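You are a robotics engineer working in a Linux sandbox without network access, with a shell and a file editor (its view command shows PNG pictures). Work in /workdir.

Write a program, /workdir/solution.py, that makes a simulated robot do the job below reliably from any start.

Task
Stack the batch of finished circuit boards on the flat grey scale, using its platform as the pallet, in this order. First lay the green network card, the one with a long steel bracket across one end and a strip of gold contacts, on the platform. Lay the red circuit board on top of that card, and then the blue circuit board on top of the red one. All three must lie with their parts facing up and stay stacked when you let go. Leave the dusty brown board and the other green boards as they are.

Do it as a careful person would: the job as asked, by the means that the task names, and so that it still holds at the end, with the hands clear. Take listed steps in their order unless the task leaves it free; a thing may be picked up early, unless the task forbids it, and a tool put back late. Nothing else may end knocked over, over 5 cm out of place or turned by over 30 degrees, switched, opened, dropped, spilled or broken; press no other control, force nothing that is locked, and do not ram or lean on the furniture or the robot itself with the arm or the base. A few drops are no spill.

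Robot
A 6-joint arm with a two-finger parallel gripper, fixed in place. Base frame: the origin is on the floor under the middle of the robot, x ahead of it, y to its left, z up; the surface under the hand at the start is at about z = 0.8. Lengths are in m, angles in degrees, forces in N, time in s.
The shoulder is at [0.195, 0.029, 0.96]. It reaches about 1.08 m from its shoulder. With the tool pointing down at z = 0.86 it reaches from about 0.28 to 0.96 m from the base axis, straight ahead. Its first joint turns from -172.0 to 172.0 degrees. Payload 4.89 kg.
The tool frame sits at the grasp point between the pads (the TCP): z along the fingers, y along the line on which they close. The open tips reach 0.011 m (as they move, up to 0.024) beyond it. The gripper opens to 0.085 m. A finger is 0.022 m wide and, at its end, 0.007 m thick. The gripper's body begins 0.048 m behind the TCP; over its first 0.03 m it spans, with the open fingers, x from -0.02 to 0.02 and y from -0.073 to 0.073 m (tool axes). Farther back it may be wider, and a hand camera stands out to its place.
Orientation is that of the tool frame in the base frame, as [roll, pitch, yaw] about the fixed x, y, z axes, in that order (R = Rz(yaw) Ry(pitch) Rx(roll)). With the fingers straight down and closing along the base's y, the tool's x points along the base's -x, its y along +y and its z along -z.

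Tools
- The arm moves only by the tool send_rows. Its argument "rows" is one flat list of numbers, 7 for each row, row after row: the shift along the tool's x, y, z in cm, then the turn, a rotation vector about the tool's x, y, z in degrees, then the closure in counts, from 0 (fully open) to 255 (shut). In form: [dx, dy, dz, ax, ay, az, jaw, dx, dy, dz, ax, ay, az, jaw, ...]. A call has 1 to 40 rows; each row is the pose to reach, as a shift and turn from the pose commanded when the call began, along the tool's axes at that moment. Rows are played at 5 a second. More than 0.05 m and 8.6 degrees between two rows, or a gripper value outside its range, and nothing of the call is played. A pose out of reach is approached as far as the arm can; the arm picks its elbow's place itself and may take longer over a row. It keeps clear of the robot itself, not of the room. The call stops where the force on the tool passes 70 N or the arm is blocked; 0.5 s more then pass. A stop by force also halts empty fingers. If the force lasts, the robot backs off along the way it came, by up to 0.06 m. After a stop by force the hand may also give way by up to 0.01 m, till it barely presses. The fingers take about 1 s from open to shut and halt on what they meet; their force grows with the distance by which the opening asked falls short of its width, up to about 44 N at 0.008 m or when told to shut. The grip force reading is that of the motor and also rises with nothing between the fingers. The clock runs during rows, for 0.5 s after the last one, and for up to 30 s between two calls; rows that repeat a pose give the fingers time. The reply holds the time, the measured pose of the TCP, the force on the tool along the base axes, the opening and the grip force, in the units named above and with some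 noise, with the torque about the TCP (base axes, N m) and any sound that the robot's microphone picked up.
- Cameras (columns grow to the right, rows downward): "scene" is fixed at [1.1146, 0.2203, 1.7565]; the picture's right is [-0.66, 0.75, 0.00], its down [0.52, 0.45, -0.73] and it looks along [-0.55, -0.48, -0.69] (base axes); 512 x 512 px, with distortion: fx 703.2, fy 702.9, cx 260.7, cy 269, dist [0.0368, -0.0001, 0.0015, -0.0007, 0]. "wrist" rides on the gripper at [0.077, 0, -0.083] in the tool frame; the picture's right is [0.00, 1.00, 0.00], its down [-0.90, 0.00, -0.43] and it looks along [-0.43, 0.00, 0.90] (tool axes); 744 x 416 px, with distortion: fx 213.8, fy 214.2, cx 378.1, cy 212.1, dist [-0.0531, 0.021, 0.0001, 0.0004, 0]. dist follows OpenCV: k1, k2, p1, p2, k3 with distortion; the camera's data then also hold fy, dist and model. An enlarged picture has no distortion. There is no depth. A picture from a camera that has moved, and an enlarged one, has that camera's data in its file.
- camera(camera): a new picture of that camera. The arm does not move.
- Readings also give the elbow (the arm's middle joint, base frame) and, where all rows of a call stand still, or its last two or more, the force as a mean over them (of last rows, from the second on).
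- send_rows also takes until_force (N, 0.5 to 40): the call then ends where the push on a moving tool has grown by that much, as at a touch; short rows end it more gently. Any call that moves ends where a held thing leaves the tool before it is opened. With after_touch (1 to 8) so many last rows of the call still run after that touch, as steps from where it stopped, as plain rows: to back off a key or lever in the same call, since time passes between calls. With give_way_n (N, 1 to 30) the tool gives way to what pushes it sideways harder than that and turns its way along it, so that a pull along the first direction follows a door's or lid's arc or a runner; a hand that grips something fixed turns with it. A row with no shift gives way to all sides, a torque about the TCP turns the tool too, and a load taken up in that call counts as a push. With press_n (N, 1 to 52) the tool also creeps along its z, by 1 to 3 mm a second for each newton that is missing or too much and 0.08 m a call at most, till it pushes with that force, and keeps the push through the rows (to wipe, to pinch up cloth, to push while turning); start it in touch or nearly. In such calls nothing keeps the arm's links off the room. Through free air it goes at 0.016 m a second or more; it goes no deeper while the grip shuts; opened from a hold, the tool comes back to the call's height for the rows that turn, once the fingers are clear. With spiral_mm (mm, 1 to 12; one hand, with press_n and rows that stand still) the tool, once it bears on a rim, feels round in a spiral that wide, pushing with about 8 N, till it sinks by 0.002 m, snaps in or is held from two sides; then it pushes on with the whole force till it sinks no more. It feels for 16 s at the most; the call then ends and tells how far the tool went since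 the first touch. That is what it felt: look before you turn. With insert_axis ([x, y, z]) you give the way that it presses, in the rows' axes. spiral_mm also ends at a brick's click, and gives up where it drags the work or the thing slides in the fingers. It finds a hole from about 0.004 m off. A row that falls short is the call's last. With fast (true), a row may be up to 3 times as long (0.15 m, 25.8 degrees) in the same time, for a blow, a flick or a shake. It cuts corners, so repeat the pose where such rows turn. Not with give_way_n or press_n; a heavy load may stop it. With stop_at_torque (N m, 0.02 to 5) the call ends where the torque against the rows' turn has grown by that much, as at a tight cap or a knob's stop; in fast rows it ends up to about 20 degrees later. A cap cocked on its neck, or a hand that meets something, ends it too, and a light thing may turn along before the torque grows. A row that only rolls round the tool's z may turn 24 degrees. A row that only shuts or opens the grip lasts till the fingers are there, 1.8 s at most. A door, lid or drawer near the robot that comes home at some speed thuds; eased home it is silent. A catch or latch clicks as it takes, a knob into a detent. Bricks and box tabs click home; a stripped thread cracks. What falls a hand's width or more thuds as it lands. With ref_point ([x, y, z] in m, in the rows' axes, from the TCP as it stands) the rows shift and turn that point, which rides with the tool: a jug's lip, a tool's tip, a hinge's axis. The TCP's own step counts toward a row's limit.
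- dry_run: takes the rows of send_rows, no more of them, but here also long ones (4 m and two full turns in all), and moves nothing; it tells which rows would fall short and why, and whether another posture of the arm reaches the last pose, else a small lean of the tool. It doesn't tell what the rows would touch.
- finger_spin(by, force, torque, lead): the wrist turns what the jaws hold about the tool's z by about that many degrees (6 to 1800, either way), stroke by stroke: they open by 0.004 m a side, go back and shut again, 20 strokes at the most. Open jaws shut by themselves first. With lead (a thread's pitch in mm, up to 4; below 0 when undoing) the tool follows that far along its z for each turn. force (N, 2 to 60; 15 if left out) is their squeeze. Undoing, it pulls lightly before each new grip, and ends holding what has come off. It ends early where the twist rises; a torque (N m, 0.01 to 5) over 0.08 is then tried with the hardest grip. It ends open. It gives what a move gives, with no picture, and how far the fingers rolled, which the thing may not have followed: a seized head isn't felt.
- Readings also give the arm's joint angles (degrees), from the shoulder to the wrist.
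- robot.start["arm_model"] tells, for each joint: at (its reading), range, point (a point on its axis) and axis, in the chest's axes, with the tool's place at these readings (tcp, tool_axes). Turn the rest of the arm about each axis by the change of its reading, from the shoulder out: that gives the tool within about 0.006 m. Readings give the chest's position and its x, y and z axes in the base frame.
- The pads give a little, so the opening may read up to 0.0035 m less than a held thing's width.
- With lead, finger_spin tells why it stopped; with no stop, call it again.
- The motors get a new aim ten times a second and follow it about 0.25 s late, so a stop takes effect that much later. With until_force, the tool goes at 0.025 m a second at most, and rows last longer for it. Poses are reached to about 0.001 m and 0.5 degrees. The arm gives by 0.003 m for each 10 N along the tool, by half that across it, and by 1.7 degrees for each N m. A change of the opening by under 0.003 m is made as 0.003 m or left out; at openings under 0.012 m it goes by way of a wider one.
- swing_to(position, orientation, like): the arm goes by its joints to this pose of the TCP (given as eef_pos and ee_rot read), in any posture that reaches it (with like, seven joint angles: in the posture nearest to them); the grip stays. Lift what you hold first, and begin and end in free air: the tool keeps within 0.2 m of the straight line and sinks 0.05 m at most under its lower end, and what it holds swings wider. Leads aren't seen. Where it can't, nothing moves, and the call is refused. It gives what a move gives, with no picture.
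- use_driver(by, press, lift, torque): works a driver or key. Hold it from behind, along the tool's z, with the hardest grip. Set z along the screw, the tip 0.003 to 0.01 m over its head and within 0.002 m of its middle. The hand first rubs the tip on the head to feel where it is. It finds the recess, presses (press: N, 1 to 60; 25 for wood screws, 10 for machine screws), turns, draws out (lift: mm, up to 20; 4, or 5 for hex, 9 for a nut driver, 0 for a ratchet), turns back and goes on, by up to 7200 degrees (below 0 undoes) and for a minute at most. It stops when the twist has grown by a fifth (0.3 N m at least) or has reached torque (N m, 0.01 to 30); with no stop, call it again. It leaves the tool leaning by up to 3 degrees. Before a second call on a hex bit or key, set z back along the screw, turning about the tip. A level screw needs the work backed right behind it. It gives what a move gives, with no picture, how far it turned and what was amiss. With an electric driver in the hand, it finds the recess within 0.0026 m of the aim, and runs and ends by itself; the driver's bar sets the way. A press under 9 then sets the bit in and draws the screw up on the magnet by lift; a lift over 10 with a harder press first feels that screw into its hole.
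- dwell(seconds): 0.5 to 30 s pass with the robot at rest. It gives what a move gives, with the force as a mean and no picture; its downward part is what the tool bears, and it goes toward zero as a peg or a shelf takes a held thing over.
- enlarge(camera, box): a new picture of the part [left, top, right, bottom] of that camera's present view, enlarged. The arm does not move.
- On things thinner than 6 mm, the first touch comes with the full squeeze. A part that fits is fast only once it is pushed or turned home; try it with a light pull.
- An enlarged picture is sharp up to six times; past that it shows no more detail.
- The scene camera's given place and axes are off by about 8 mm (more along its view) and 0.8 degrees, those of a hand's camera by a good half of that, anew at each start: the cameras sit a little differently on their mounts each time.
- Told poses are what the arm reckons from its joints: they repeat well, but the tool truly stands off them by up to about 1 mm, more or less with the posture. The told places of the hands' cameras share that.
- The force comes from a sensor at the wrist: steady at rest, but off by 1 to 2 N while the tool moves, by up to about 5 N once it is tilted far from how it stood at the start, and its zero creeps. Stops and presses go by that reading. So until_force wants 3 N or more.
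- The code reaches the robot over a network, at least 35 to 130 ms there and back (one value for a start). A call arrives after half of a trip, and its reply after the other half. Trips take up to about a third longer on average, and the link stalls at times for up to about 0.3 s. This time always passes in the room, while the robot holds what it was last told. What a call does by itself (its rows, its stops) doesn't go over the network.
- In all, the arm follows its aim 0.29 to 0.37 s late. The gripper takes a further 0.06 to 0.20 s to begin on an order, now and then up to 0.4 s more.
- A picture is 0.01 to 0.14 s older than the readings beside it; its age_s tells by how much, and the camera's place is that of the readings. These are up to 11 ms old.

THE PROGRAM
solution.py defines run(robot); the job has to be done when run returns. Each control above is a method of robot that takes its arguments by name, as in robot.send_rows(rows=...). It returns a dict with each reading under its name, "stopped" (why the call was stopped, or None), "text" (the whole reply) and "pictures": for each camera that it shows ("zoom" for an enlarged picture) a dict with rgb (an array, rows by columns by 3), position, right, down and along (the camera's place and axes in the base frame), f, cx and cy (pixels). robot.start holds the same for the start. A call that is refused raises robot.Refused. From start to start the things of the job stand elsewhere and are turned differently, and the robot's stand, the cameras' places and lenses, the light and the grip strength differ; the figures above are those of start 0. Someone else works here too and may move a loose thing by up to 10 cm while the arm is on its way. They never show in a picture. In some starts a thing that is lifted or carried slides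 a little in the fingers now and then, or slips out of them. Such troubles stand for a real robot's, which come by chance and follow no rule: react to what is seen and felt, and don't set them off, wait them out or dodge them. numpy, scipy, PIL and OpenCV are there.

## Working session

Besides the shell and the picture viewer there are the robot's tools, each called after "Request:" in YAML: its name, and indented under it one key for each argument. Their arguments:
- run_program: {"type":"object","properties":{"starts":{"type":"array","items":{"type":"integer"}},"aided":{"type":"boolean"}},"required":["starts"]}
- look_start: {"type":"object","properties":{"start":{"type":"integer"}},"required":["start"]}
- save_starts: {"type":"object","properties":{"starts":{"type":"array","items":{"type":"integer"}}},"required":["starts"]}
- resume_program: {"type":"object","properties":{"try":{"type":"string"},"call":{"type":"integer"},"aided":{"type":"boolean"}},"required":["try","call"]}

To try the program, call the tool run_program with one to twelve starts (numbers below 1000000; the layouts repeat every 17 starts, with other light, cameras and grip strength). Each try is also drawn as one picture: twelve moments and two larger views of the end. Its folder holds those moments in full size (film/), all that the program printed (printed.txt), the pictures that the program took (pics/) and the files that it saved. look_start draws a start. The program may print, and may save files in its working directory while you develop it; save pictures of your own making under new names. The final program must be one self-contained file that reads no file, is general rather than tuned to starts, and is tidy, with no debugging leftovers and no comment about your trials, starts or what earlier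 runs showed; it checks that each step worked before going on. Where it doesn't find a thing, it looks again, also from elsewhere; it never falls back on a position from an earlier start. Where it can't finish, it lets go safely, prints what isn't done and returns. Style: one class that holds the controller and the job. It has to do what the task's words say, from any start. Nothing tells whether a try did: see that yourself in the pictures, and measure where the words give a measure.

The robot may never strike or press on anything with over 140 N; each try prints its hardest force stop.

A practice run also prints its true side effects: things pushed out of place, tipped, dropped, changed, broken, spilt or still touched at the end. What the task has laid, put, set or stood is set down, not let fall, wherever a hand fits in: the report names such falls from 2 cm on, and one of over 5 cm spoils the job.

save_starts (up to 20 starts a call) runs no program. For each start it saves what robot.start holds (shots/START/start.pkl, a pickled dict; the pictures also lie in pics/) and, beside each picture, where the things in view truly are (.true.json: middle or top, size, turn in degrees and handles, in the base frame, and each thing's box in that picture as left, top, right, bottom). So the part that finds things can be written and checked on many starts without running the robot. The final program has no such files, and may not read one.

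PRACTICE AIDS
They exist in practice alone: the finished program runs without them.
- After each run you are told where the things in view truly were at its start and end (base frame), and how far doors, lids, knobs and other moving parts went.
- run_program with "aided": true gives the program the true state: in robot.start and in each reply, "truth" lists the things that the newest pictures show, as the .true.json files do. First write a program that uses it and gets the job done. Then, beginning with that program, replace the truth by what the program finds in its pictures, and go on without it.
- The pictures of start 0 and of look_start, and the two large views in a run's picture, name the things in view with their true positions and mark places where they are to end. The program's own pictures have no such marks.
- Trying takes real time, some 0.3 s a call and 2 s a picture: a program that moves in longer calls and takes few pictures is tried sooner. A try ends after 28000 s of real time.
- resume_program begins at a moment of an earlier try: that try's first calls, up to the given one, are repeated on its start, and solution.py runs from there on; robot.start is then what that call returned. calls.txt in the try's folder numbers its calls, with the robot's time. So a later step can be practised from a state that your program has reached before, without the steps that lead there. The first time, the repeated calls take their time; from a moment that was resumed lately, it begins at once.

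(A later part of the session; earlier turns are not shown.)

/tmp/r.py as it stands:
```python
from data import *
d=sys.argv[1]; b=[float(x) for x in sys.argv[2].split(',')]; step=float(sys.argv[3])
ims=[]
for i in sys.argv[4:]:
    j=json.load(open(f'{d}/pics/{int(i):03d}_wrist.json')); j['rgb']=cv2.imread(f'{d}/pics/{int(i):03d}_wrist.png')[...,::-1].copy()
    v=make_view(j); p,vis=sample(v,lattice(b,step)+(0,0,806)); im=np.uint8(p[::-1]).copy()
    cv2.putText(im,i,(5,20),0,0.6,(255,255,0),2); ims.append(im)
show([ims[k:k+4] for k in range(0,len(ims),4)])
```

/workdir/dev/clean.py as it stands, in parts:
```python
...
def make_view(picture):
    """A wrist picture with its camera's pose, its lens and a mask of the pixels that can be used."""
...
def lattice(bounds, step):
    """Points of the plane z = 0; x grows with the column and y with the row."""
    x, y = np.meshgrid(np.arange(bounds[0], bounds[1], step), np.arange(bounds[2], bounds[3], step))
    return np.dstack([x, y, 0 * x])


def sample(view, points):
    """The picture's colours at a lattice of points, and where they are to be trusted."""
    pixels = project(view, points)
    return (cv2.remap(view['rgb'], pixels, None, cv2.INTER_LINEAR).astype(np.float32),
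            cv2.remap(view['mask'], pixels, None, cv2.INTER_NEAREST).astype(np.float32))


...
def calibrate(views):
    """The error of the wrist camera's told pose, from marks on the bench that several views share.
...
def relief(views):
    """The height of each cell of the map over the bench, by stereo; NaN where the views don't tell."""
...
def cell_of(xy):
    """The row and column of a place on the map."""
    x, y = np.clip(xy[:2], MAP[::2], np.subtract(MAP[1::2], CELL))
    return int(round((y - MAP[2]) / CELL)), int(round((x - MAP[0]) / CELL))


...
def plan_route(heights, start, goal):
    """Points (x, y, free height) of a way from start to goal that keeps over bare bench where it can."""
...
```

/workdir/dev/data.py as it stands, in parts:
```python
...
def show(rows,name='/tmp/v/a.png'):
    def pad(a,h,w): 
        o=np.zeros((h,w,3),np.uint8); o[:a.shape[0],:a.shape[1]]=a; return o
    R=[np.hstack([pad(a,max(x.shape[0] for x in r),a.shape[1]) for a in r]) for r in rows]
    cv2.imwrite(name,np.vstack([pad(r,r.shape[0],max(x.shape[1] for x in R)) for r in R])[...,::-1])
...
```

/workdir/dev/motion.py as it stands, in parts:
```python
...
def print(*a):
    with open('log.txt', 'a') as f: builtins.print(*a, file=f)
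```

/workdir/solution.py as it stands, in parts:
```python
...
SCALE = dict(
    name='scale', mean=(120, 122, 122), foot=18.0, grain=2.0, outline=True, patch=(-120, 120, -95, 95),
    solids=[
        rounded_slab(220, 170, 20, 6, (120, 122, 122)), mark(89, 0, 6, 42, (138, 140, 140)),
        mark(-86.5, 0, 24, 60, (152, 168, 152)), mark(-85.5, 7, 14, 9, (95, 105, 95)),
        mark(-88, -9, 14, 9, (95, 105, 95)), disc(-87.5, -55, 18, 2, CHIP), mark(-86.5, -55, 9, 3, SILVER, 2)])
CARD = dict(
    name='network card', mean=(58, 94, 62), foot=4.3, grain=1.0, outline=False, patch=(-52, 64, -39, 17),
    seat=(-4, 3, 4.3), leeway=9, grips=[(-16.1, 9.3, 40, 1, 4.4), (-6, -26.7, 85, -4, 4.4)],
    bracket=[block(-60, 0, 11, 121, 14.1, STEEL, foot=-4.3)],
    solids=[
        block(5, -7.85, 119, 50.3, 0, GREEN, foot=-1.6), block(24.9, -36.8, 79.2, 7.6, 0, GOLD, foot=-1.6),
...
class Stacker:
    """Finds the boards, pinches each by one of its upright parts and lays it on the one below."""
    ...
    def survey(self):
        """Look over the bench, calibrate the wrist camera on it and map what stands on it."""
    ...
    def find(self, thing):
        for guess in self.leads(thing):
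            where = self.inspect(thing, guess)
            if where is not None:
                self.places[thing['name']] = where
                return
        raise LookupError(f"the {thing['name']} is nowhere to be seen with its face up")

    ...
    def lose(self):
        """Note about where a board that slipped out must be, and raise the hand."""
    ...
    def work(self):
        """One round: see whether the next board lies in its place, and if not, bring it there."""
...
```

View /tmp/v/b.png

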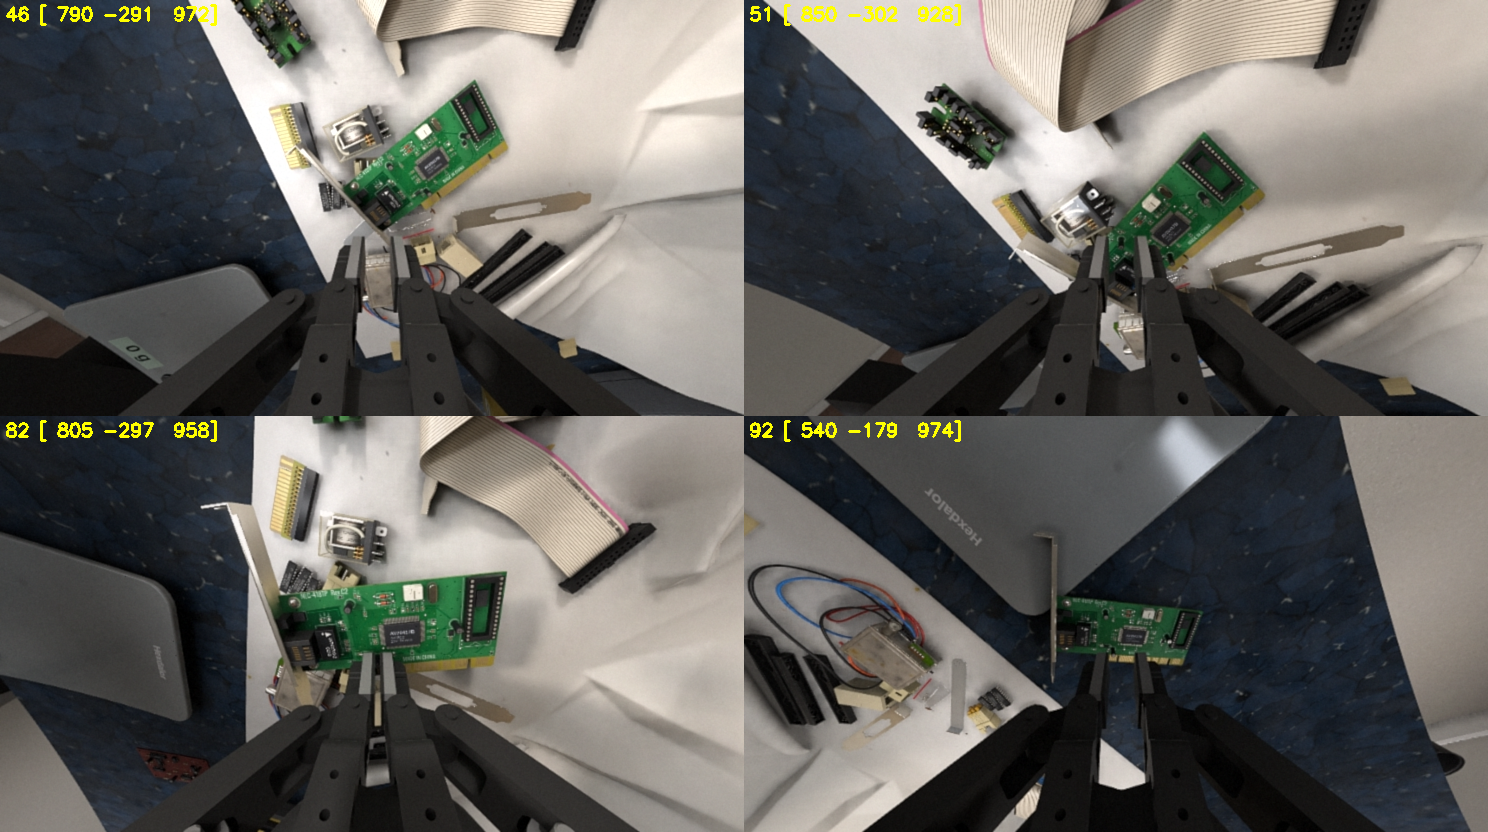

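View /tmp/v/a.png

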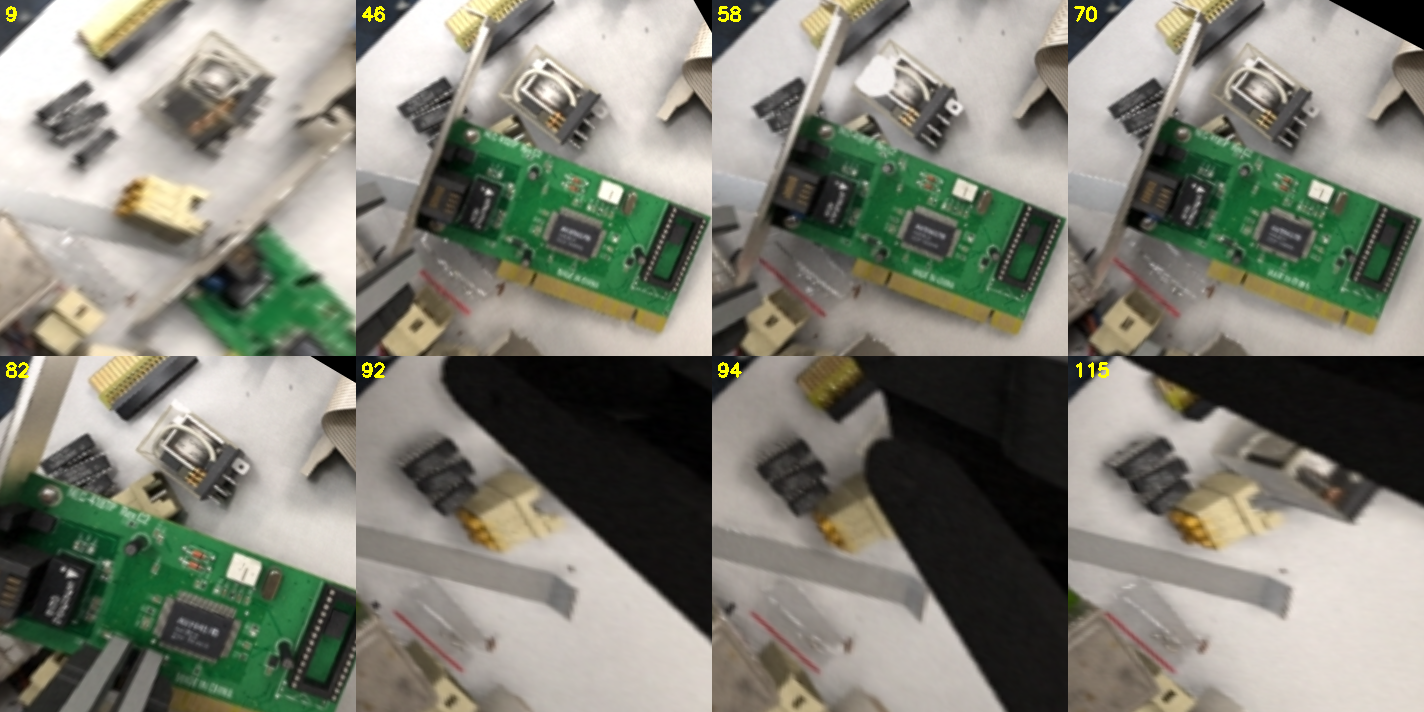

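```bash
cd /workdir && cat > /tmp/o.py <<'E'
from data import *
d=sys.argv[1]
fs=sorted(glob.glob(d+'/pics/*_wrist.png'))[1:]
def load(f):
    j=json.load(open(f[:-3]+'json')); j['rgb']=cv2.imread(f)[...,::-1].copy(); return make_view(j)
V=[load(f) for f in fs[:6]]; C,_=calibrate(V)
for v in V: v['camera']=v['camera']@C
b=(400,1100,-700,50); st=1.0
P=lattice(b,st)+(0,0,803); best=np.full(P.shape[:2],1e9); im=np.zeros(P.shape[:2]+(3,))
for v in V:
    p,m=sample(v,P); dist=np.linalg.norm(P[...,:2]-v['camera'][:2,3],axis=2)+1e5*(m<1)
    im[dist<best]=p[dist<best]; best=np.minimum(best,dist)
H=relief(V); r=plan_route(H,np.array([820,-385,806.]),np.array([493,-243,840.]))
h=np.array([[H[cell_of(np.array([x,y]))] for x in np.arange(b[0],b[1],10.)] for y in np.arange(b[2],b[3],10.)])
hv=cv2.applyColorMap(np.uint8(np.clip(np.nan_to_num(h)*6,0,255)),cv2.COLORMAP_JET)[...,::-1].copy(); hv[np.isnan(h)]=128
hv=cv2.resize(hv,None,fx=10,fy=10,interpolation=cv2.INTER_NEAREST); im=np.uint8(im)
for a in (im,hv):
    cv2.polylines(a,[np.int32(r[:,:2]-(b[0],b[2]))],False,(255,0,255),2)
    for R in (790,905): cv2.circle(a,(195-b[0],29-b[2]-29),R,(255,255,0),1)
show([[im[::-1],hv[::-1]]])
import pickle; print(pickle.load(open(glob.glob('shots/*/start.pkl')[0],'rb'))['arm_model']['point'][0])
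E
dev/py /tmp/o.py runs/026_start126
```

```text
[0.06, 0.0, 0.0]
```

View /tmp/v/a.png

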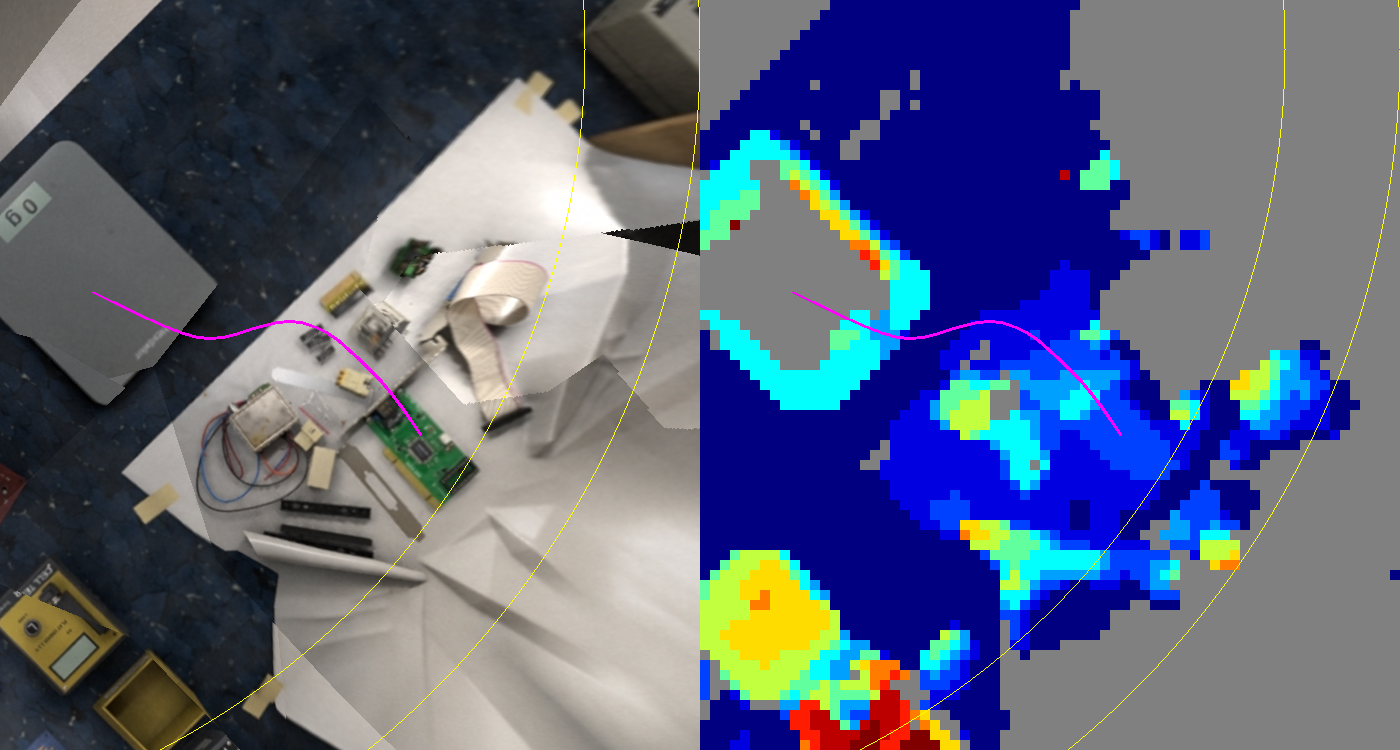

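```bash
cd /workdir && cp solution.py dev/final_v1.py && cat > dev/exp.py <<'E'

CARD['grips']=[(-55.5,36,-90,0,1.0)]
_ch2=Stacker.check_hold
def _check2(self):
    log('   gap',self.gap,self.pinched)
    if self.gap<0.4*self.pinched: self.lose(); return None
    return _ch2(self)
Stacker.check_hold=_check2
def _stack(self):
    self.survey(); self.find(SCALE)
    for _ in range(5):
        self.work()
        if self.stacked: return
Stacker.stack_all=_stack
E
dev/build dev/exp.py
```

```text
(no output)
```

Request:
run_program:
  starts: [110,126]
  aided: true

```text
start 110: the program ran to its end; ended at 107 s after 43 calls; force stops 0; side effects: none; picture: runs/027_start110/film.png
truly, at the start (base frame, m): network card middle [0.82, -0.385, 0.811], turned -137.0 degrees; parts scale pan top [0.494, -0.239, 0.818], turned -135.0 degrees; donor board middle [0.253, -0.402, 0.805], turned -157.0 degrees; blue circuit board middle [0.608, -0.569, 0.805], turned 146.0 degrees; parts scale middle [0.481, -0.226, 0.809], turned -135.0 degrees; parts scale tare button middle [0.381, -0.204, 0.819], slid to -0.0 (shut 0.0, open 0.002); 20-pin memory chip marked 006 middle [0.71, -0.285, 0.805], turned -147.0 degrees; edge connector adapter middle [0.743, -0.246, 0.804], turned -140.0 degrees; 20-pin memory chip marked 005 middle [0.717, -0.293, 0.805], turned -157.0 degrees; 16-pin memory chip middle [0.724, -0.305, 0.805], turned -143.0 degrees; tin signal modulator middle [0.661, -0.368, 0.813], turned -143.0 degrees; jumper board middle [0.802, -0.212, 0.811], turned -118.0 degrees; red wire middle [0.647, -0.388, 0.803]; clear relay middle [0.771, -0.287, 0.812], turned -128.0 degrees; slot cover middle [0.72, -0.335, 0.805], turned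 -104.0 degrees; orange wire middle [0.652, -0.392, 0.805]
truly, at the end (base frame, m): network card middle [0.493, -0.234, 0.827], turned -135.0 degrees; parts scale pan top [0.494, -0.239, 0.818], turned -135.0 degrees; donor board middle [0.253, -0.402, 0.805], turned -157.0 degrees; blue circuit board middle [0.608, -0.569, 0.805], turned 146.0 degrees; parts scale middle [0.481, -0.226, 0.809], turned -135.0 degrees; parts scale tare button middle [0.381, -0.204, 0.819], slid to -0.0 (shut 0.0, open 0.002); 20-pin memory chip marked 006 middle [0.71, -0.285, 0.805], turned -147.0 degrees; tin signal modulator middle [0.661, -0.368, 0.813], turned -143.0 degrees; 20-pin memory chip marked 005 middle [0.717, -0.293, 0.805], turned -157.0 degrees; 16-pin memory chip middle [0.724, -0.305, 0.805], turned -143.0 degrees; red wire middle [0.647, -0.388, 0.803]; edge connector adapter middle [0.743, -0.246, 0.804], turned -140.0 degrees; orange wire middle [0.652, -0.392, 0.805]; blue wire middle [0.643, -0.404, 0.804]; black wire middle [0.657, -0.404, 0.807]; slot cover middle [0.72, -0.335, 0.805], turned -104.0 degrees
truly, parts that move: parts scale tare button slides from 0 (shut) to 2 (open) mm: -0 at the start, -0 to -0 on the way, -0 at the end; cell tester load key slides from 0 (shut) to 2 (open) mm: -0 at the start, -0 to -0 on the way, -0 at the end; cell contact slider slides from 0 (shut) to 7 (open) mm: 0 at the start, 0 to 0 on the way, 0 at the end; board preheater power switch slides from 0 (shut) to 12 (open) mm: 0 at the start, 0 to 0 on the way, 0 at the end; fan rotor turns from 0 (shut) to 360 (open) degrees: -0 at the start, -0 to -0 on the way, -0 at the end; fume fan power switch slides from 0 (shut) to 12 (open) mm: 0 at the start, 0 to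 0 on the way, 0 at the end; sprung cell contact slides from 0 (shut) to 4 (open) mm: -0 at the start, -0 to -0 on the way, -0 at the end

start 126: the program ran to its end; ended at 106 s after 43 calls; force stops 0; side effects: none; picture: runs/027_start126/film.png
truly, at the start (base frame, m): network card middle [0.82, -0.385, 0.811], turned -137.0 degrees; parts scale pan top [0.494, -0.239, 0.818], turned -135.0 degrees; donor board middle [0.359, -0.431, 0.805], turned -32.0 degrees; blue circuit board middle [0.435, -0.739, 0.805], turned -135.0 degrees; parts scale middle [0.481, -0.226, 0.809], turned -135.0 degrees; parts scale tare button middle [0.381, -0.204, 0.819], slid to -0.0 (shut 0.0, open 0.002); 20-pin memory chip marked 006 middle [0.71, -0.285, 0.805], turned -147.0 degrees; edge connector adapter middle [0.743, -0.246, 0.804], turned -140.0 degrees; 20-pin memory chip marked 005 middle [0.717, -0.293, 0.805], turned -157.0 degrees; 16-pin memory chip middle [0.724, -0.305, 0.805], turned -143.0 degrees; jumper board middle [0.802, -0.212, 0.811], turned -118.0 degrees; clear relay middle [0.771, -0.287, 0.812], turned -128.0 degrees; tin signal modulator middle [0.661, -0.368, 0.813], turned -143.0 degrees; slot cover middle [0.72, -0.335, 0.805], turned -104.0 degrees; red wire middle [0.647, -0.388, 0.803]; nylon plug middle [0.752, -0.334, 0.808], turned -111.0 degrees
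truly, at the end (base frame, m): network card middle [0.494, -0.233, 0.827], turned -135.0 degrees; parts scale pan top [0.494, -0.239, 0.818], turned -135.0 degrees; donor board middle [0.359, -0.431, 0.805], turned -32.0 degrees; blue circuit board middle [0.435, -0.739, 0.805], turned -135.0 degrees; parts scale middle [0.481, -0.226, 0.809], turned -135.0 degrees; parts scale tare button middle [0.381, -0.204, 0.819], slid to -0.0 (shut 0.0, open 0.002); 20-pin memory chip marked 006 middle [0.71, -0.285, 0.805], turned -147.0 degrees; tin signal modulator middle [0.661, -0.368, 0.813], turned -143.0 degrees; 20-pin memory chip marked 005 middle [0.717, -0.293, 0.805], turned -157.0 degrees; 16-pin memory chip middle [0.724, -0.305, 0.805], turned -143.0 degrees; edge connector adapter middle [0.743, -0.246, 0.804], turned -140.0 degrees; red wire middle [0.647, -0.388, 0.803]; orange wire middle [0.652, -0.392, 0.805]; blue wire middle [0.643, -0.404, 0.804]; black wire middle [0.657, -0.404, 0.807]; slot cover middle [0.72, -0.335, 0.805], turned -104.0 degrees
truly, parts that move: parts scale tare button slides from 0 (shut) to 2 (open) mm: -0 at the start, -0 to -0 on the way, -0 at the end; cell tester load key slides from 0 (shut) to 2 (open) mm: -0 at the start, -0 to -0 on the way, -0 at the end; cell contact slider slides from 0 (shut) to 7 (open) mm: 0 at the start, 0 to 0 on the way, 0 at the end; board preheater power switch slides from 0 (shut) to 12 (open) mm: 0 at the start, 0 to 0 on the way, 0 at the end; fan rotor turns from 0 (shut) to 360 (open) degrees: -0 at the start, -0 to -0 on the way, -0 at the end; sprung cell contact slides from 0 (shut) to 4 (open) mm: -0 at the start, -0 to -0 on the way, -0 at the end
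```

```bash
cd /workdir && for d in runs/027*; do echo $d; awk '/pick_up/{f=1} f' $d/log.txt | grep -v "route\|scal v" | sed 's/  */ /g; s/match netw//; s/row.s line.*/TOUCH/' | cut -c1-110 | head -36; done
```

```text
runs/027_start110
 65.2 c17 pick_up network card
 71.2 c20 rows 7 z844.4 F -0.78 gap 0.0148 
 71.2 c21  v21 1 0.79 1.00 (819.3 -385.8 807.0 y-46.7 t1.6) dT(-0.7 -0.8 y0.3; z811 t0)
 75.4 c23 rows 9 z829.0 F 0.1 gap 0.0148 
 77.2 c24 rows 2 z829.0 F 0.15 gap 0.0008 
 77.2 c25  v25 1 0.79 1.00 (819.6 -385.4 806.7 y-46.2 t1.1) dT(-0.4 -1.4 y0.8; z811 t0)
 77.2 c25 haul (491.6 -234.3 840.8 y-44.8 t0.0)
 79.2 c26 gap 0.8 0.8
 79.2 c27  v27 1 0.79 1.00 (819.5 -385.0 850.6 y-46.1 t1.6) dT(-0.5 -1.0 y0.9; z854 t0)
 79.2 c27 hand change [-0.1 0.4 0.5] [0.4 1.5 0.1]
 87.4 c29 gap 0.8 0.8
 87.4 c30  v30 1 0.75 1.00 (491.9 -233.4 841.5 y-44.8 t3.5) dT(-1.1 -0.4 y0.2; z845 t3)
 87.4 c30 hand change [-0.3 -0.2 -1.8] [2.6 0.2 0. ]
 87.4 c30 set_down (491.6 -234.3 820.8 y-44.8 t0.0)
 89.0 c31 gap 0.8 0.8
 89.0 c32  v32 1 0.75 1.00 (491.6 -235.0 839.0 y-44.8 t4.2) dT(-0.4 0.0 y0.2; z843 t3)
 89.0 c32 hand change [-0. 0.2 -0.1] [ 0.3 -0. 0. ]
 90.6 c33 gap 0.8 0.8
 90.6 c34  v34 1 0.75 1.00 (491.1 -234.0 827.0 y-44.8 t4.2) dT(-0.9 0.0 y0.2; z831 t3)
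 90.6 c34 hand change [-0.1 -0.4 0.1] [-0. 0. 0.]
 93.8 c36 rows 21 z847.7 F -0.9 gap 0.0008 TOUCH
 95.2 c37 rows 2 z847.8 F -0.42 gap 0.0148 
100.8 c40 find network card
104.8 c42  v42 1 0.76 1.00 (492.8 -234.8 823.8 y-45.3 t4.1) dT(-0.2 -0.8 y-0.3; z827 t0)
104.8 c42 >> The network card lies on the scale.
107.0 c43 >> Not done: the red board is not on the network card.
107.0 c43 >> Not done: the blue board is not on the red board.
107.0 c43 cpu 36
runs/027_start126
 65.7 c17 pick_up network card
 71.4 c20 rows 7 z844.0 F 0.07 gap 0.0154 
 71.4 c21  v21 1 0.80 1.00 (819.8 -385.6 806.7 y-46.7 t1.4) dT(-0.2 -0.6 y0.3; z811 t0)
 75.4 c23 rows 9 z827.9 F -0.35 gap 0.0154 
 76.9 c24 rows 2 z827.9 F -0.14 gap 0.0006 
 76.9 c25  v25 1 0.79 1.00 (819.8 -384.8 806.4 y-46.1 t1.0) dT(-0.2 -0.8 y-0.1; z811 t0)
 76.9 c25 haul (492.9 -233.4 841.5 y-44.9 t0.0)
 78.8 c26 gap 0.6 0.6
 78.8 c27  v27 1 0.79 1.00 (819.6 -384.8 850.7 y-46.0 t1.4) dT(-0.4 -0.8 y-0.0; z855 t0)
 78.8 c27 hand change [ 0.1 -0. 0.3] [0.5 1.3 0.1]
 87.1 c29 gap 0.6 0.6
 87.1 c30  v30 1 0.74 1.00 (493.0 -231.8 842.7 y-45.2 t1.5) dT(-0.0 -0.8 y0.8; z847 t0)
 87.1 c30 hand change [-0.4 0.1 -0. ] [-0.1 -0.1 0. ]
 87.1 c30 set_down (492.9 -233.4 821.5 y-44.9 t0.0)
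 88.6 c31 gap 0.6 0.6
 88.6 c32  v32 1 0.74 1.00 (493.6 -233.7 840.1 y-44.7 t1.7) dT(-0.4 -0.7 y0.3; z844 t0)
 88.6 c32 hand change [ 0.1 -0.1 -0. ] [ 0.1 0. -0. ]
 90.1 c33 gap 0.6 0.6
 90.1 c34  v34 1 0.74 1.00 (491.9 -233.3 827.3 y-45.2 t1.8) dT(-0.1 -0.3 y0.8; z831 t1)
 90.1 c34 hand change [-0.1 0.1 0.1] [ 0.1 -0.1 0. ]
 93.2 c36 rows 21 z845.0 F 0.6 gap 0.0006 TOUCH
 94.7 c37 rows 2 z845.0 F -0.04 gap 0.0147 
100.1 c40 find network card
104.3 c42  v42 1 0.75 1.00 (494.4 -234.2 823.8 y-44.9 t3.6) dT(0.4 -1.2 y0.1; z827 t0)
104.3 c42 >> The network card lies on the scale.
106.4 c43 >> Not done: the red board is not on the network card.
106.4 c43 >> Not done: the blue board is not on the red board.
106.4 c43 cpu 36
```

Request:
run_program:
  starts: [127,111,27,29,30,113]
  aided: true

```text
start 127: the program ran to its end; ended at 104 s after 43 calls; force stops 0; side effects: none; picture: runs/028_start127/film.png
truly, at the start (base frame, m): network card middle [0.82, -0.385, 0.811], turned -137.0 degrees; parts scale pan top [0.494, -0.239, 0.818], turned -135.0 degrees; donor board middle [0.252, -0.402, 0.805], turned -158.0 degrees; blue circuit board middle [0.607, -0.569, 0.805], turned 146.0 degrees; parts scale tare button middle [0.381, -0.204, 0.819], slid to -0.0 (shut 0.0, open 0.002); cell contact slider middle [0.453, -0.537, 0.839], slid to 0.0 (shut 0.0, open 0.007); cell tester load key middle [0.431, -0.585, 0.828], slid to -0.0 (shut 0.0, open 0.002); aa battery middle [0.377, -0.627, 0.807], turned -45.0 degrees; aa battery middle [0.358, -0.647, 0.807], turned -45.0 degrees; aa battery middle [0.338, -0.667, 0.807], turned -45.0 degrees; cell tester middle [0.456, -0.576, 0.821], turned -135.0 degrees; parts scale middle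 [0.481, -0.226, 0.809], turned -135.0 degrees; board with two cracked joints middle [0.279, -0.753, 0.805], turned -131.0 degrees
truly, at the end (base frame, m): network card middle [0.495, -0.233, 0.827], turned -135.0 degrees; parts scale pan top [0.494, -0.239, 0.818], turned -135.0 degrees; donor board middle [0.252, -0.402, 0.805], turned -158.0 degrees; blue circuit board middle [0.607, -0.569, 0.805], turned 146.0 degrees; parts scale middle [0.481, -0.226, 0.809], turned -135.0 degrees; parts scale tare button middle [0.381, -0.204, 0.819], slid to -0.0 (shut 0.0, open 0.002); 20-pin memory chip marked 006 middle [0.71, -0.285, 0.805], turned -147.0 degrees; tin signal modulator middle [0.661, -0.368, 0.813], turned -143.0 degrees; 20-pin memory chip marked 005 middle [0.717, -0.293, 0.805], turned -157.0 degrees; edge connector adapter middle [0.743, -0.246, 0.804], turned -140.0 degrees; 16-pin memory chip middle [0.724, -0.306, 0.805], turned -143.0 degrees; red wire middle [0.646, -0.388, 0.803]; orange wire middle [0.652, -0.392, 0.805]; blue wire middle [0.643, -0.404, 0.804]; black wire middle [0.657, -0.405, 0.807]; slot cover middle [0.72, -0.336, 0.805], turned -104.0 degrees
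truly, parts that move: parts scale tare button slides from 0 (shut) to 2 (open) mm: -0 at the start, -0 to -0 on the way, -0 at the end; cell contact slider slides from 0 (shut) to 7 (open) mm: 0 at the start, 0 to 0 on the way, 0 at the end; cell tester load key slides from 0 (shut) to 2 (open) mm: -0 at the start, -0 to -0 on the way, -0 at the end; board preheater power switch slides from 0 (shut) to 12 (open) mm: 0 at the start, 0 to 0 on the way, 0 at the end; fan rotor turns from 0 (shut) to 360 (open) degrees: -0 at the start, -0 to -0 on the way, -0 at the end; sprung cell contact slides from 0 (shut) to 4 (open) mm: -0 at the start, -0 to -0 on the way, -0 at the end

start 111: the program ran to its end; ended at 108 s after 43 calls; force stops 0; side effects: none; picture: runs/028_start111/film.png
truly, at the start (base frame, m): network card middle [0.82, -0.314, 0.811], turned -137.0 degrees; parts scale pan top [0.494, -0.168, 0.818], turned -135.0 degrees; donor board middle [0.282, -0.452, 0.805], turned 9.0 degrees; blue circuit board middle [0.435, -0.668, 0.805], turned -135.0 degrees; parts scale middle [0.481, -0.155, 0.809], turned -135.0 degrees; parts scale tare button middle [0.381, -0.134, 0.819], slid to -0.0 (shut 0.0, open 0.002); 20-pin memory chip marked 006 middle [0.71, -0.214, 0.805], turned -147.0 degrees; tin signal modulator middle [0.661, -0.297, 0.813], turned -143.0 degrees; 20-pin memory chip marked 005 middle [0.717, -0.223, 0.805], turned -157.0 degrees; edge connector adapter middle [0.743, -0.175, 0.804], turned -140.0 degrees; 16-pin memory chip middle [0.724, -0.235, 0.805], turned -143.0 degrees; red wire middle [0.647, -0.317, 0.803]; orange wire middle [0.652, -0.321, 0.805]; slot cover middle [0.72, -0.265, 0.805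], turned -104.0 degrees; blue wire middle [0.643, -0.333, 0.804]; clear relay middle [0.771, -0.216, 0.812], turned -128.0 degrees
truly, at the end (base frame, m): network card middle [0.492, -0.162, 0.827], turned -135.0 degrees; parts scale pan top [0.494, -0.168, 0.818], turned -135.0 degrees; donor board middle [0.282, -0.452, 0.805], turned 9.0 degrees; blue circuit board middle [0.435, -0.668, 0.805], turned -135.0 degrees; parts scale middle [0.481, -0.155, 0.809], turned -135.0 degrees; parts scale tare button middle [0.381, -0.134, 0.819], slid to -0.0 (shut 0.0, open 0.002); 20-pin memory chip marked 006 middle [0.71, -0.214, 0.805], turned -147.0 degrees; tin signal modulator middle [0.661, -0.297, 0.813], turned -143.0 degrees; 20-pin memory chip marked 005 middle [0.717, -0.223, 0.805], turned -157.0 degrees; 16-pin memory chip middle [0.724, -0.235, 0.805], turned -143.0 degrees; edge connector adapter middle [0.743, -0.175, 0.804], turned -140.0 degrees; red wire middle [0.647, -0.317, 0.803]; orange wire middle [0.652, -0.321, 0.805]; blue wire middle [0.643, -0.333, 0.804]; black wire middle [0.657, -0.334, 0.807]; slot cover middle [0.72, -0.265, 0.805], turned -104.0 degrees
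truly, parts that move: parts scale tare button slides from 0 (shut) to 2 (open) mm: -0 at the start, -0 to -0 on the way, -0 at the end; cell tester load key slides from 0 (shut) to 2 (open) mm: -0 at the start, -0 to -0 on the way, -0 at the end; cell contact slider slides from 0 (shut) to 7 (open) mm: 0 at the start, 0 to 0 on the way, 0 at the end; fan rotor turns from 0 (shut) to 360 (open) degrees: -0 at the start, -0 to -0 on the way, -0 at the end; fume fan power switch slides from 0 (shut) to 12 (open) mm: 0 at the start, 0 to 0 on the way, 0 at the end; board preheater power switch slides from 0 (shut) to 12 (open) mm: 0 at the start, 0 to 0 on the way, 0 at the end; sprung cell contact slides from 0 (shut) to 4 (open) mm: -0 at the start, -0 to -0 on the way, -0 at the end

start 27: the program ran to its end; ended at 108 s after 43 calls; force stops 0; side effects: none; picture: runs/028_start27/film.png
truly, at the start (base frame, m): network card middle [0.855, -0.35, 0.811], turned -137.0 degrees; parts scale pan top [0.529, -0.204, 0.818], turned -135.0 degrees; donor board middle [0.156, -0.431, 0.805], turned -89.0 degrees; blue circuit board middle [0.452, -0.66, 0.805], turned 42.0 degrees; parts scale tare button middle [0.417, -0.169, 0.819], slid to -0.0 (shut 0.0, open 0.002); parts scale middle [0.516, -0.191, 0.809], turned -135.0 degrees; tin signal modulator middle [0.697, -0.333, 0.813], turned -143.0 degrees; red wire middle [0.682, -0.352, 0.803]; 20-pin memory chip marked 006 middle [0.746, -0.25, 0.805], turned -147.0 degrees; orange wire middle [0.688, -0.357, 0.805]; blue wire middle [0.679, -0.368, 0.804]; 20-pin memory chip marked 005 middle [0.752, -0.258, 0.805], turned -157.0 degrees; black wire middle [0.692, -0.369, 0.807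]; black wire middle [0.685, -0.379, 0.808]; cell contact slider middle [0.489, -0.501, 0.839], slid to 0.0 (shut 0.0, open 0.007); 16-pin memory chip middle [0.76, -0.27, 0.805], turned -143.0 degrees
truly, at the end (base frame, m): network card middle [0.528, -0.198, 0.827], turned -136.0 degrees; parts scale pan top [0.529, -0.204, 0.818], turned -135.0 degrees; donor board middle [0.156, -0.431, 0.805], turned -89.0 degrees; blue circuit board middle [0.452, -0.66, 0.805], turned 42.0 degrees; parts scale middle [0.516, -0.191, 0.809], turned -135.0 degrees; parts scale tare button middle [0.417, -0.169, 0.819], slid to -0.0 (shut 0.0, open 0.002); 20-pin memory chip marked 006 middle [0.746, -0.25, 0.805], turned -147.0 degrees; tin signal modulator middle [0.697, -0.333, 0.813], turned -143.0 degrees; 20-pin memory chip marked 005 middle [0.752, -0.258, 0.805], turned -157.0 degrees; 16-pin memory chip middle [0.76, -0.27, 0.805], turned -143.0 degrees; edge connector adapter middle [0.779, -0.211, 0.804], turned -140.0 degrees; red wire middle [0.682, -0.352, 0.803]; orange wire middle [0.688, -0.357, 0.805]; blue wire middle [0.679, -0.368, 0.804]; black wire middle [0.692, -0.369, 0.807]; slot cover middle [0.756, -0.3, 0.805], turned -104.0 degrees
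truly, parts that move: parts scale tare button slides from 0 (shut) to 2 (open) mm: -0 at the start, -0 to -0 on the way, -0 at the end; cell contact slider slides from 0 (shut) to 7 (open) mm: 0 at the start, 0 to 0 on the way, 0 at the end; cell tester load key slides from 0 (shut) to 2 (open) mm: -0 at the start, -0 to -0 on the way, -0 at the end; fan rotor turns from 0 (shut) to 360 (open) degrees: -0 at the start, -0 to -0 on the way, -0 at the end; board preheater power switch slides from 0 (shut) to 12 (open) mm: 0 at the start, 0 to 0 on the way, 0 at the end

start 29: the program ran to its end; ended at 139 s after 60 calls; force stops 0; side effects: none; picture: runs/028_start29/film.png
truly, at the start (base frame, m): network card middle [0.749, -0.385, 0.811], turned -137.0 degrees; parts scale pan top [0.423, -0.239, 0.818], turned -135.0 degrees; donor board middle [0.262, -0.484, 0.805], turned -156.0 degrees; blue circuit board middle [0.364, -0.739, 0.805], turned -135.0 degrees; cell contact slider middle [0.383, -0.537, 0.839], slid to 0.0 (shut 0.0, open 0.007); parts scale tare button middle [0.31, -0.204, 0.819], slid to -0.0 (shut 0.0, open 0.002); cell tester load key middle [0.36, -0.585, 0.828], slid to -0.0 (shut 0.0, open 0.002); aa battery middle [0.307, -0.627, 0.807], turned -45.0 degrees; cell tester middle [0.385, -0.576, 0.821], turned -135.0 degrees; aa battery middle [0.287, -0.647, 0.807], turned -45.0 degrees; aa battery middle [0.267, -0.667, 0.807], turned -45.0 degrees; parts scale middle [0.41, -0.226, 0.809], turned -135.0 degrees
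truly, at the end (base frame, m): network card middle [0.423, -0.245, 0.827], turned 45.0 degrees; parts scale pan top [0.423, -0.239, 0.818], turned -135.0 degrees; donor board middle [0.262, -0.484, 0.805], turned -156.0 degrees; blue circuit board middle [0.364, -0.739, 0.805], turned -135.0 degrees; parts scale middle [0.41, -0.226, 0.809], turned -135.0 degrees; parts scale tare button middle [0.31, -0.204, 0.819], slid to -0.0 (shut 0.0, open 0.002); tin signal modulator middle [0.591, -0.368, 0.813], turned -143.0 degrees; red wire middle [0.576, -0.388, 0.803]; blue wire middle [0.573, -0.404, 0.804]; orange wire middle [0.582, -0.392, 0.805]; cell contact slider middle [0.383, -0.537, 0.839], slid to 0.0 (shut 0.0, open 0.007); black wire middle [0.579, -0.414, 0.808]; black wire middle [0.586, -0.404, 0.807]; 20-pin memory chip marked 006 middle [0.64, -0.285, 0.805], turned -147.0 degrees; 20-pin memory chip marked 005 middle [0.646, -0.293, 0.805], turned -157.0 degrees; 16-pin memory chip middle [0.654, -0.305, 0.805], turned -143.0 degrees
truly, parts that move: cell contact slider slides from 0 (shut) to 7 (open) mm: 0 at the start, 0 to 0 on the way, 0 at the end; parts scale tare button slides from 0 (shut) to 2 (open) mm: -0 at the start, -0 to -0 on the way, -0 at the end; cell tester load key slides from 0 (shut) to 2 (open) mm: -0 at the start, -0 to -0 on the way, -0 at the end; board preheater power switch slides from 0 (shut) to 12 (open) mm: 0 at the start, 0 to 0 on the way, 0 at the end; sprung cell contact slides from 0 (shut) to 4 (open) mm: -0 at the start, -0 to -0 on the way, -0 at the end

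start 30: the program ran to its end; ended at 139 s after 63 calls; force stops 0; side effects: zip bag was pushed out of place; wire plug was pushed out of place; picture: runs/028_start30/film.png
truly, at the start (base frame, m): network card middle [0.785, -0.42, 0.811], turned -137.0 degrees; parts scale pan top [0.458, -0.274, 0.818], turned -135.0 degrees; donor board middle [0.183, -0.493, 0.805], turned 113.0 degrees; blue circuit board middle [0.4, -0.774, 0.805], turned -135.0 degrees; parts scale middle [0.446, -0.262, 0.809], turned -135.0 degrees; parts scale tare button middle [0.346, -0.24, 0.819], slid to -0.0 (shut 0.0, open 0.002); 20-pin memory chip marked 006 middle [0.675, -0.32, 0.805], turned -147.0 degrees; 20-pin memory chip marked 005 middle [0.682, -0.329, 0.805], turned -157.0 degrees; edge connector adapter middle [0.708, -0.281, 0.804], turned -140.0 degrees; tin signal modulator middle [0.626, -0.403, 0.813], turned -143.0 degrees; 16-pin memory chip middle [0.689, -0.341, 0.805], turned -143.0 degrees; red wire middle [0.611, -0.423, 0.803]; orange wire middle [0.617, -0.428, 0.805]; blue wire middle [0.608, -0.439, 0.804]; slot cover middle [0.685, -0.371, 0.805], turned -104.0 degrees; clear relay middle [0.735, -0.322, 0.812], turned -128.0 degrees
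truly, at the end (base frame, m): network card middle [0.458, -0.279, 0.827], turned 45.0 degrees; parts scale pan top [0.458, -0.274, 0.818], turned -135.0 degrees; donor board middle [0.183, -0.493, 0.805], turned 113.0 degrees; blue circuit board middle [0.4, -0.774, 0.805], turned -135.0 degrees; parts scale middle [0.446, -0.262, 0.809], turned -135.0 degrees; parts scale tare button middle [0.346, -0.24, 0.819], slid to -0.0 (shut 0.0, open 0.002); tin signal modulator middle [0.626, -0.403, 0.813], turned -143.0 degrees; red wire middle [0.611, -0.423, 0.803]; blue wire middle [0.608, -0.439, 0.804]; orange wire middle [0.617, -0.427, 0.805]; cell contact slider middle [0.418, -0.572, 0.839], slid to 0.0 (shut 0.0, open 0.007); black wire middle [0.613, -0.45, 0.808]; black wire middle [0.621, -0.44, 0.807]; 20-pin memory chip marked 006 middle [0.675, -0.32, 0.805], turned -147.0 degrees; 20-pin memory chip marked 005 middle [0.682, -0.329, 0.805], turned -157.0 degrees; 16-pin memory chip middle [0.689, -0.341, 0.805], turned -143.0 degrees
truly, parts that move: parts scale tare button slides from 0 (shut) to 2 (open) mm: -0 at the start, -0 to -0 on the way, -0 at the end; cell contact slider slides from 0 (shut) to 7 (open) mm: 0 at the start, 0 to 0 on the way, 0 at the end; cell tester load key slides from 0 (shut) to 2 (open) mm: -0 at the start, -0 to -0 on the way, -0 at the end; board preheater power switch slides from 0 (shut) to 12 (open) mm: 0 at the start, 0 to 0 on the way, 0 at the end; sprung cell contact slides from 0 (shut) to 4 (open) mm: -0 at the start, -0 to -0 on the way, -0 at the end

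start 113: the program ran to its end; ended at 114 s after 43 calls; force stops 0; side effects: none; picture: runs/028_start113/film.png
truly, at the start (base frame, m): network card middle [0.855, -0.42, 0.811], turned -137.0 degrees; parts scale pan top [0.529, -0.274, 0.818], turned -135.0 degrees; donor board middle [0.192, -0.606, 0.805], turned 113.0 degrees; blue circuit board middle [0.468, -0.731, 0.805], turned 137.0 degrees; cell contact slider middle [0.489, -0.572, 0.839], slid to 0.0 (shut 0.0, open 0.007); cell tester load key middle [0.466, -0.62, 0.828], slid to -0.0 (shut 0.0, open 0.002); cell tester middle [0.492, -0.612, 0.821], turned -135.0 degrees; aa battery middle [0.413, -0.662, 0.807], turned -45.0 degrees; aa battery middle [0.393, -0.682, 0.807], turned -45.0 degrees; aa battery middle [0.373, -0.702, 0.807], turned -45.0 degrees; parts scale tare button middle [0.417, -0.24, 0.819], slid to -0.0 (shut 0.0, open 0.002); parts scale middle [0.516, -0.262, 0.809], turned -135.0 degrees; used cell box middle [0.579, -0.689, 0.821], turned -135.0 degrees; blue wire middle [0.679, -0.439, 0.804]; black wire middle [0.685, -0.45, 0.808]; red wire middle [0.682, -0.423, 0.803]
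truly, at the end (base frame, m): network card middle [0.529, -0.268, 0.827], turned -135.0 degrees; parts scale pan top [0.529, -0.274, 0.818], turned -135.0 degrees; donor board middle [0.192, -0.606, 0.805], turned 113.0 degrees; blue circuit board middle [0.468, -0.731, 0.805], turned 137.0 degrees; parts scale middle [0.516, -0.262, 0.809], turned -135.0 degrees; parts scale tare button middle [0.417, -0.24, 0.819], slid to -0.0 (shut 0.0, open 0.002); 20-pin memory chip marked 006 middle [0.746, -0.32, 0.805], turned -147.0 degrees; tin signal modulator middle [0.697, -0.403, 0.813], turned -143.0 degrees; 20-pin memory chip marked 005 middle [0.752, -0.329, 0.805], turned -157.0 degrees; 16-pin memory chip middle [0.76, -0.341, 0.805], turned -143.0 degrees; edge connector adapter middle [0.779, -0.281, 0.804], turned -140.0 degrees; red wire middle [0.682, -0.423, 0.803]; orange wire middle [0.688, -0.428, 0.805]; blue wire middle [0.679, -0.439, 0.804]; black wire middle [0.692, -0.44, 0.807]; slot cover middle [0.756, -0.371, 0.805], turned -104.0 degrees
truly, parts that move: cell contact slider slides from 0 (shut) to 7 (open) mm: 0 at the start, 0 to 0 on the way, 0 at the end; cell tester load key slides from 0 (shut) to 2 (open) mm: -0 at the start, -0 to -0 on the way, -0 at the end; parts scale tare button slides from 0 (shut) to 2 (open) mm: -0 at the start, -0 to -0 on the way, -0 at the end; board preheater power switch slides from 0 (shut) to 12 (open) mm: 0 at the start, 0 to 0 on the way, 0 at the end; sprung cell contact slides from 0 (shut) to 4 (open) mm: -0 at the start, -0 to -0 on the way, -0 at the end
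```

```bash
cd /workdir && for d in runs/028*; do echo $d; grep -E "hand change|>> The|THUD|REACH|LEANT|pick_up|  gap" $d/log.txt | sed 's/  */ /g; s/hand change//; s/network card//' | cut -d' ' -f3- | tr '\n' ';' | cut -c1-700; echo; done
```

```text
runs/028_start111
c17 pick_up ;c26 gap 0.8 0.8;c27  [-0.5 -0. 0.3] [0.5 2. 0.3];c29 gap 0.8 0.8;c30  [-0.1 0.1 0.3] [ 0.2 -0.1 -0.1];c31 gap 0.8 0.8;c32  [ 0.3 -0.4 -0.2] [ 0. 0. -0.];c33 gap 0.8 0.8;c34  [0.5 0.3 0.2] [ 0. -0.1 -0. ];>> The  lies on the scale.;

runs/028_start113
c17 pick_up ;c26 gap 0.7 0.7;c27  [-0.3 -0.1 0.2] [0.7 2.2 0.2];c29 gap 0.7 0.7;c30  [-0.3 -0.3 0. ] [ 0.1 -0.1 -0. ];c31 gap 0.7 0.7;c32  [0.1 0.4 0.2] [-0. -0.1 -0.1];c33 gap 0.7 0.7;c34  [ 0. -0.2 0.2] [-0.1 -0.2 -0. ];>> The  lies on the scale.;

runs/028_start127
c17 pick_up ;c26 gap 0.8 0.8;c27  [-0. 0.3 -0.2] [0.3 1.7 0.1];c29 gap 0.8 0.8;c30  [-0. -0. -4.1] [6.1 0.3 0.2];c31 gap 0.8 0.8;c32  [-0.2 -0.1 -0.5] [ 0.3 -0.2 0. ];c33 gap 0.8 0.8;c34  [-0. 0.3 0.4] [0.3 0. 0. ];>> The  lies on the scale.;

runs/028_start27
c17 pick_up ;c26 gap 0.7 0.7;c27  [-0.4 -0.3 -0.3] [0.3 2.1 0.1];c29 gap 0.7 0.7;c30  [ 0.5 0.4 -2.5] [ 3.2 -0. 0.1];c31 gap 0.7 0.7;c32  [-0.5 -0.2 0.3] [ 0.3 0.1 -0.1];c33 gap 0.7 0.7;c34  [ 0.1 0.1 -0.1] [ 0.1 -0.1 -0. ];>> The  lies on the scale.;

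runs/028_start29
c19 pick_up ;c28 gap 0.0 0.8;c28 >> The  slipped out of the fingers.;c34 pick_up ;gap 0.8 0.8; [-0.1 -0.1 -0. ] [0.4 2.1 0.2];gap 0.8 0.8; [-1.8 -0.7 0.2] [-0.1 -0.3 -0.2];gap 0.8 0.8; [-0.2 -0.1 -0.4] [ 0. -0. -0.];gap 0.8 0.8; [0.4 0.2 0.2] [0. 0. 0.];>> The  lies on the scale.;

runs/028_start30
c17 pick_up ;c26 gap 0.8 0.8;c27  [-0. -0.4 0.1] [ 0.2 1.6 -0. ];c29 gap 0.0 0.8;c29 >> The  slipped out of the fingers.;c37 pick_up ;gap 0.8 0.8; [-0.2 0.1 -2. ] [0.1 2.1 0. ];gap 0.8 0.8; [-1.6 -0.1 -2.3] [ 2.8 -0. -0.1];gap 0.8 0.8; [ 0.1 0.2 -0.3] [0.3 0.1 0. ];gap 0.8 0.8; [ 0. 0.3 -0.4] [ 0. -0.2 -0. ];>> The  lies on the scale.;
```

```bash
cd /workdir && awk '/haul/{f=1} f' runs/028_start30/log.txt | grep -v "scal v" | sed 's/  */ /g; s/match netw//; s/row.s line.*/TOUCH/' | cut -c1-130 | head -22; L=$(ls runs/028_start30/pics | grep wrist.png | cut -d_ -f1 | tail -n +12 | head -7); echo $L; dev/py /tmp/r.py runs/028_start30 580,820,-500,-260 0.65 9 $L
```

```text
 79.2 c25 haul (459.2 -279.1 841.0 y135.1 t0.0)
 79.2 c25 route [[784, -420, 846], [720, -324, 861], [660, -240, 840], [591, -192, 846], [520, -220, 846], [459, -279, 838]]
 81.2 c26 gap 0.8 0.8
 81.2 c27  v27 1 0.79 0.98 (783.7 -420.1 850.4 y-46.6 t1.6) dT(-0.3 -0.1 y0.4; z854 t0)
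 81.2 c27 hand change [-0. -0.4 0.1] [ 0.2 1.6 -0. ]
 83.8 c28 rows 21 z881.5 F 0.4 gap 0.0 e commanded pose is now the measured one 
 84.9 c29 gap 0.0 0.8
 84.9 c29 >> The network card slipped out of the fingers.
 87.7 c31 rows 2 z890.1 F -0.33 gap 0.0148 
 90.4 c33 find network card
 93.4 c35  v35 1 0.03 1.00 (705.3 -302.2 809.8 y-93.0 t1.3) dT(10.3 54.8 y-32.0; z820 t13)
 93.4 c35  v35 4 0.77 1.00 (696.0 -355.9 815.9 y-60.5 t12.6) dT(1.0 1.1 y0.5; z820 t13)
 98.6 c37  v37 1 0.79 1.00 (696.1 -356.6 815.3 y-60.0 t12.1) dT(1.1 0.4 y1.0; z820 t13)
 98.6 c37 pick_up network card
104.4 c40 rows 7 z862.0 F -1.07 gap 0.0148 
104.4 c41  v41 1 0.79 1.00 (695.2 -356.2 816.0 y-59.7 t13.3) dT(0.2 0.8 y1.3; z820 t13)
108.2 c43 rows 7 z851.7 F -1.1 gap 0.0148 
109.5 c44 rows 2 z851.1 F -0.76 gap 0.0008 
109.5 c45  v45 1 0.78 0.99 (695.3 -355.9 816.1 y-59.3 t13.6) dT(0.3 1.1 y1.7; z820 t13)
109.5 c45 haul (459.2 -279.1 841.0 y135.1 t0.0)
109.5 c45 route [[695, -355, 867], [679, -289, 859], [628, -211, 846], [568, -192, 846], [510, -230, 846], [459, -279, 838]]
111.7 c46 gap 0.8 0.8
034 042 044 047 052 056 059
```

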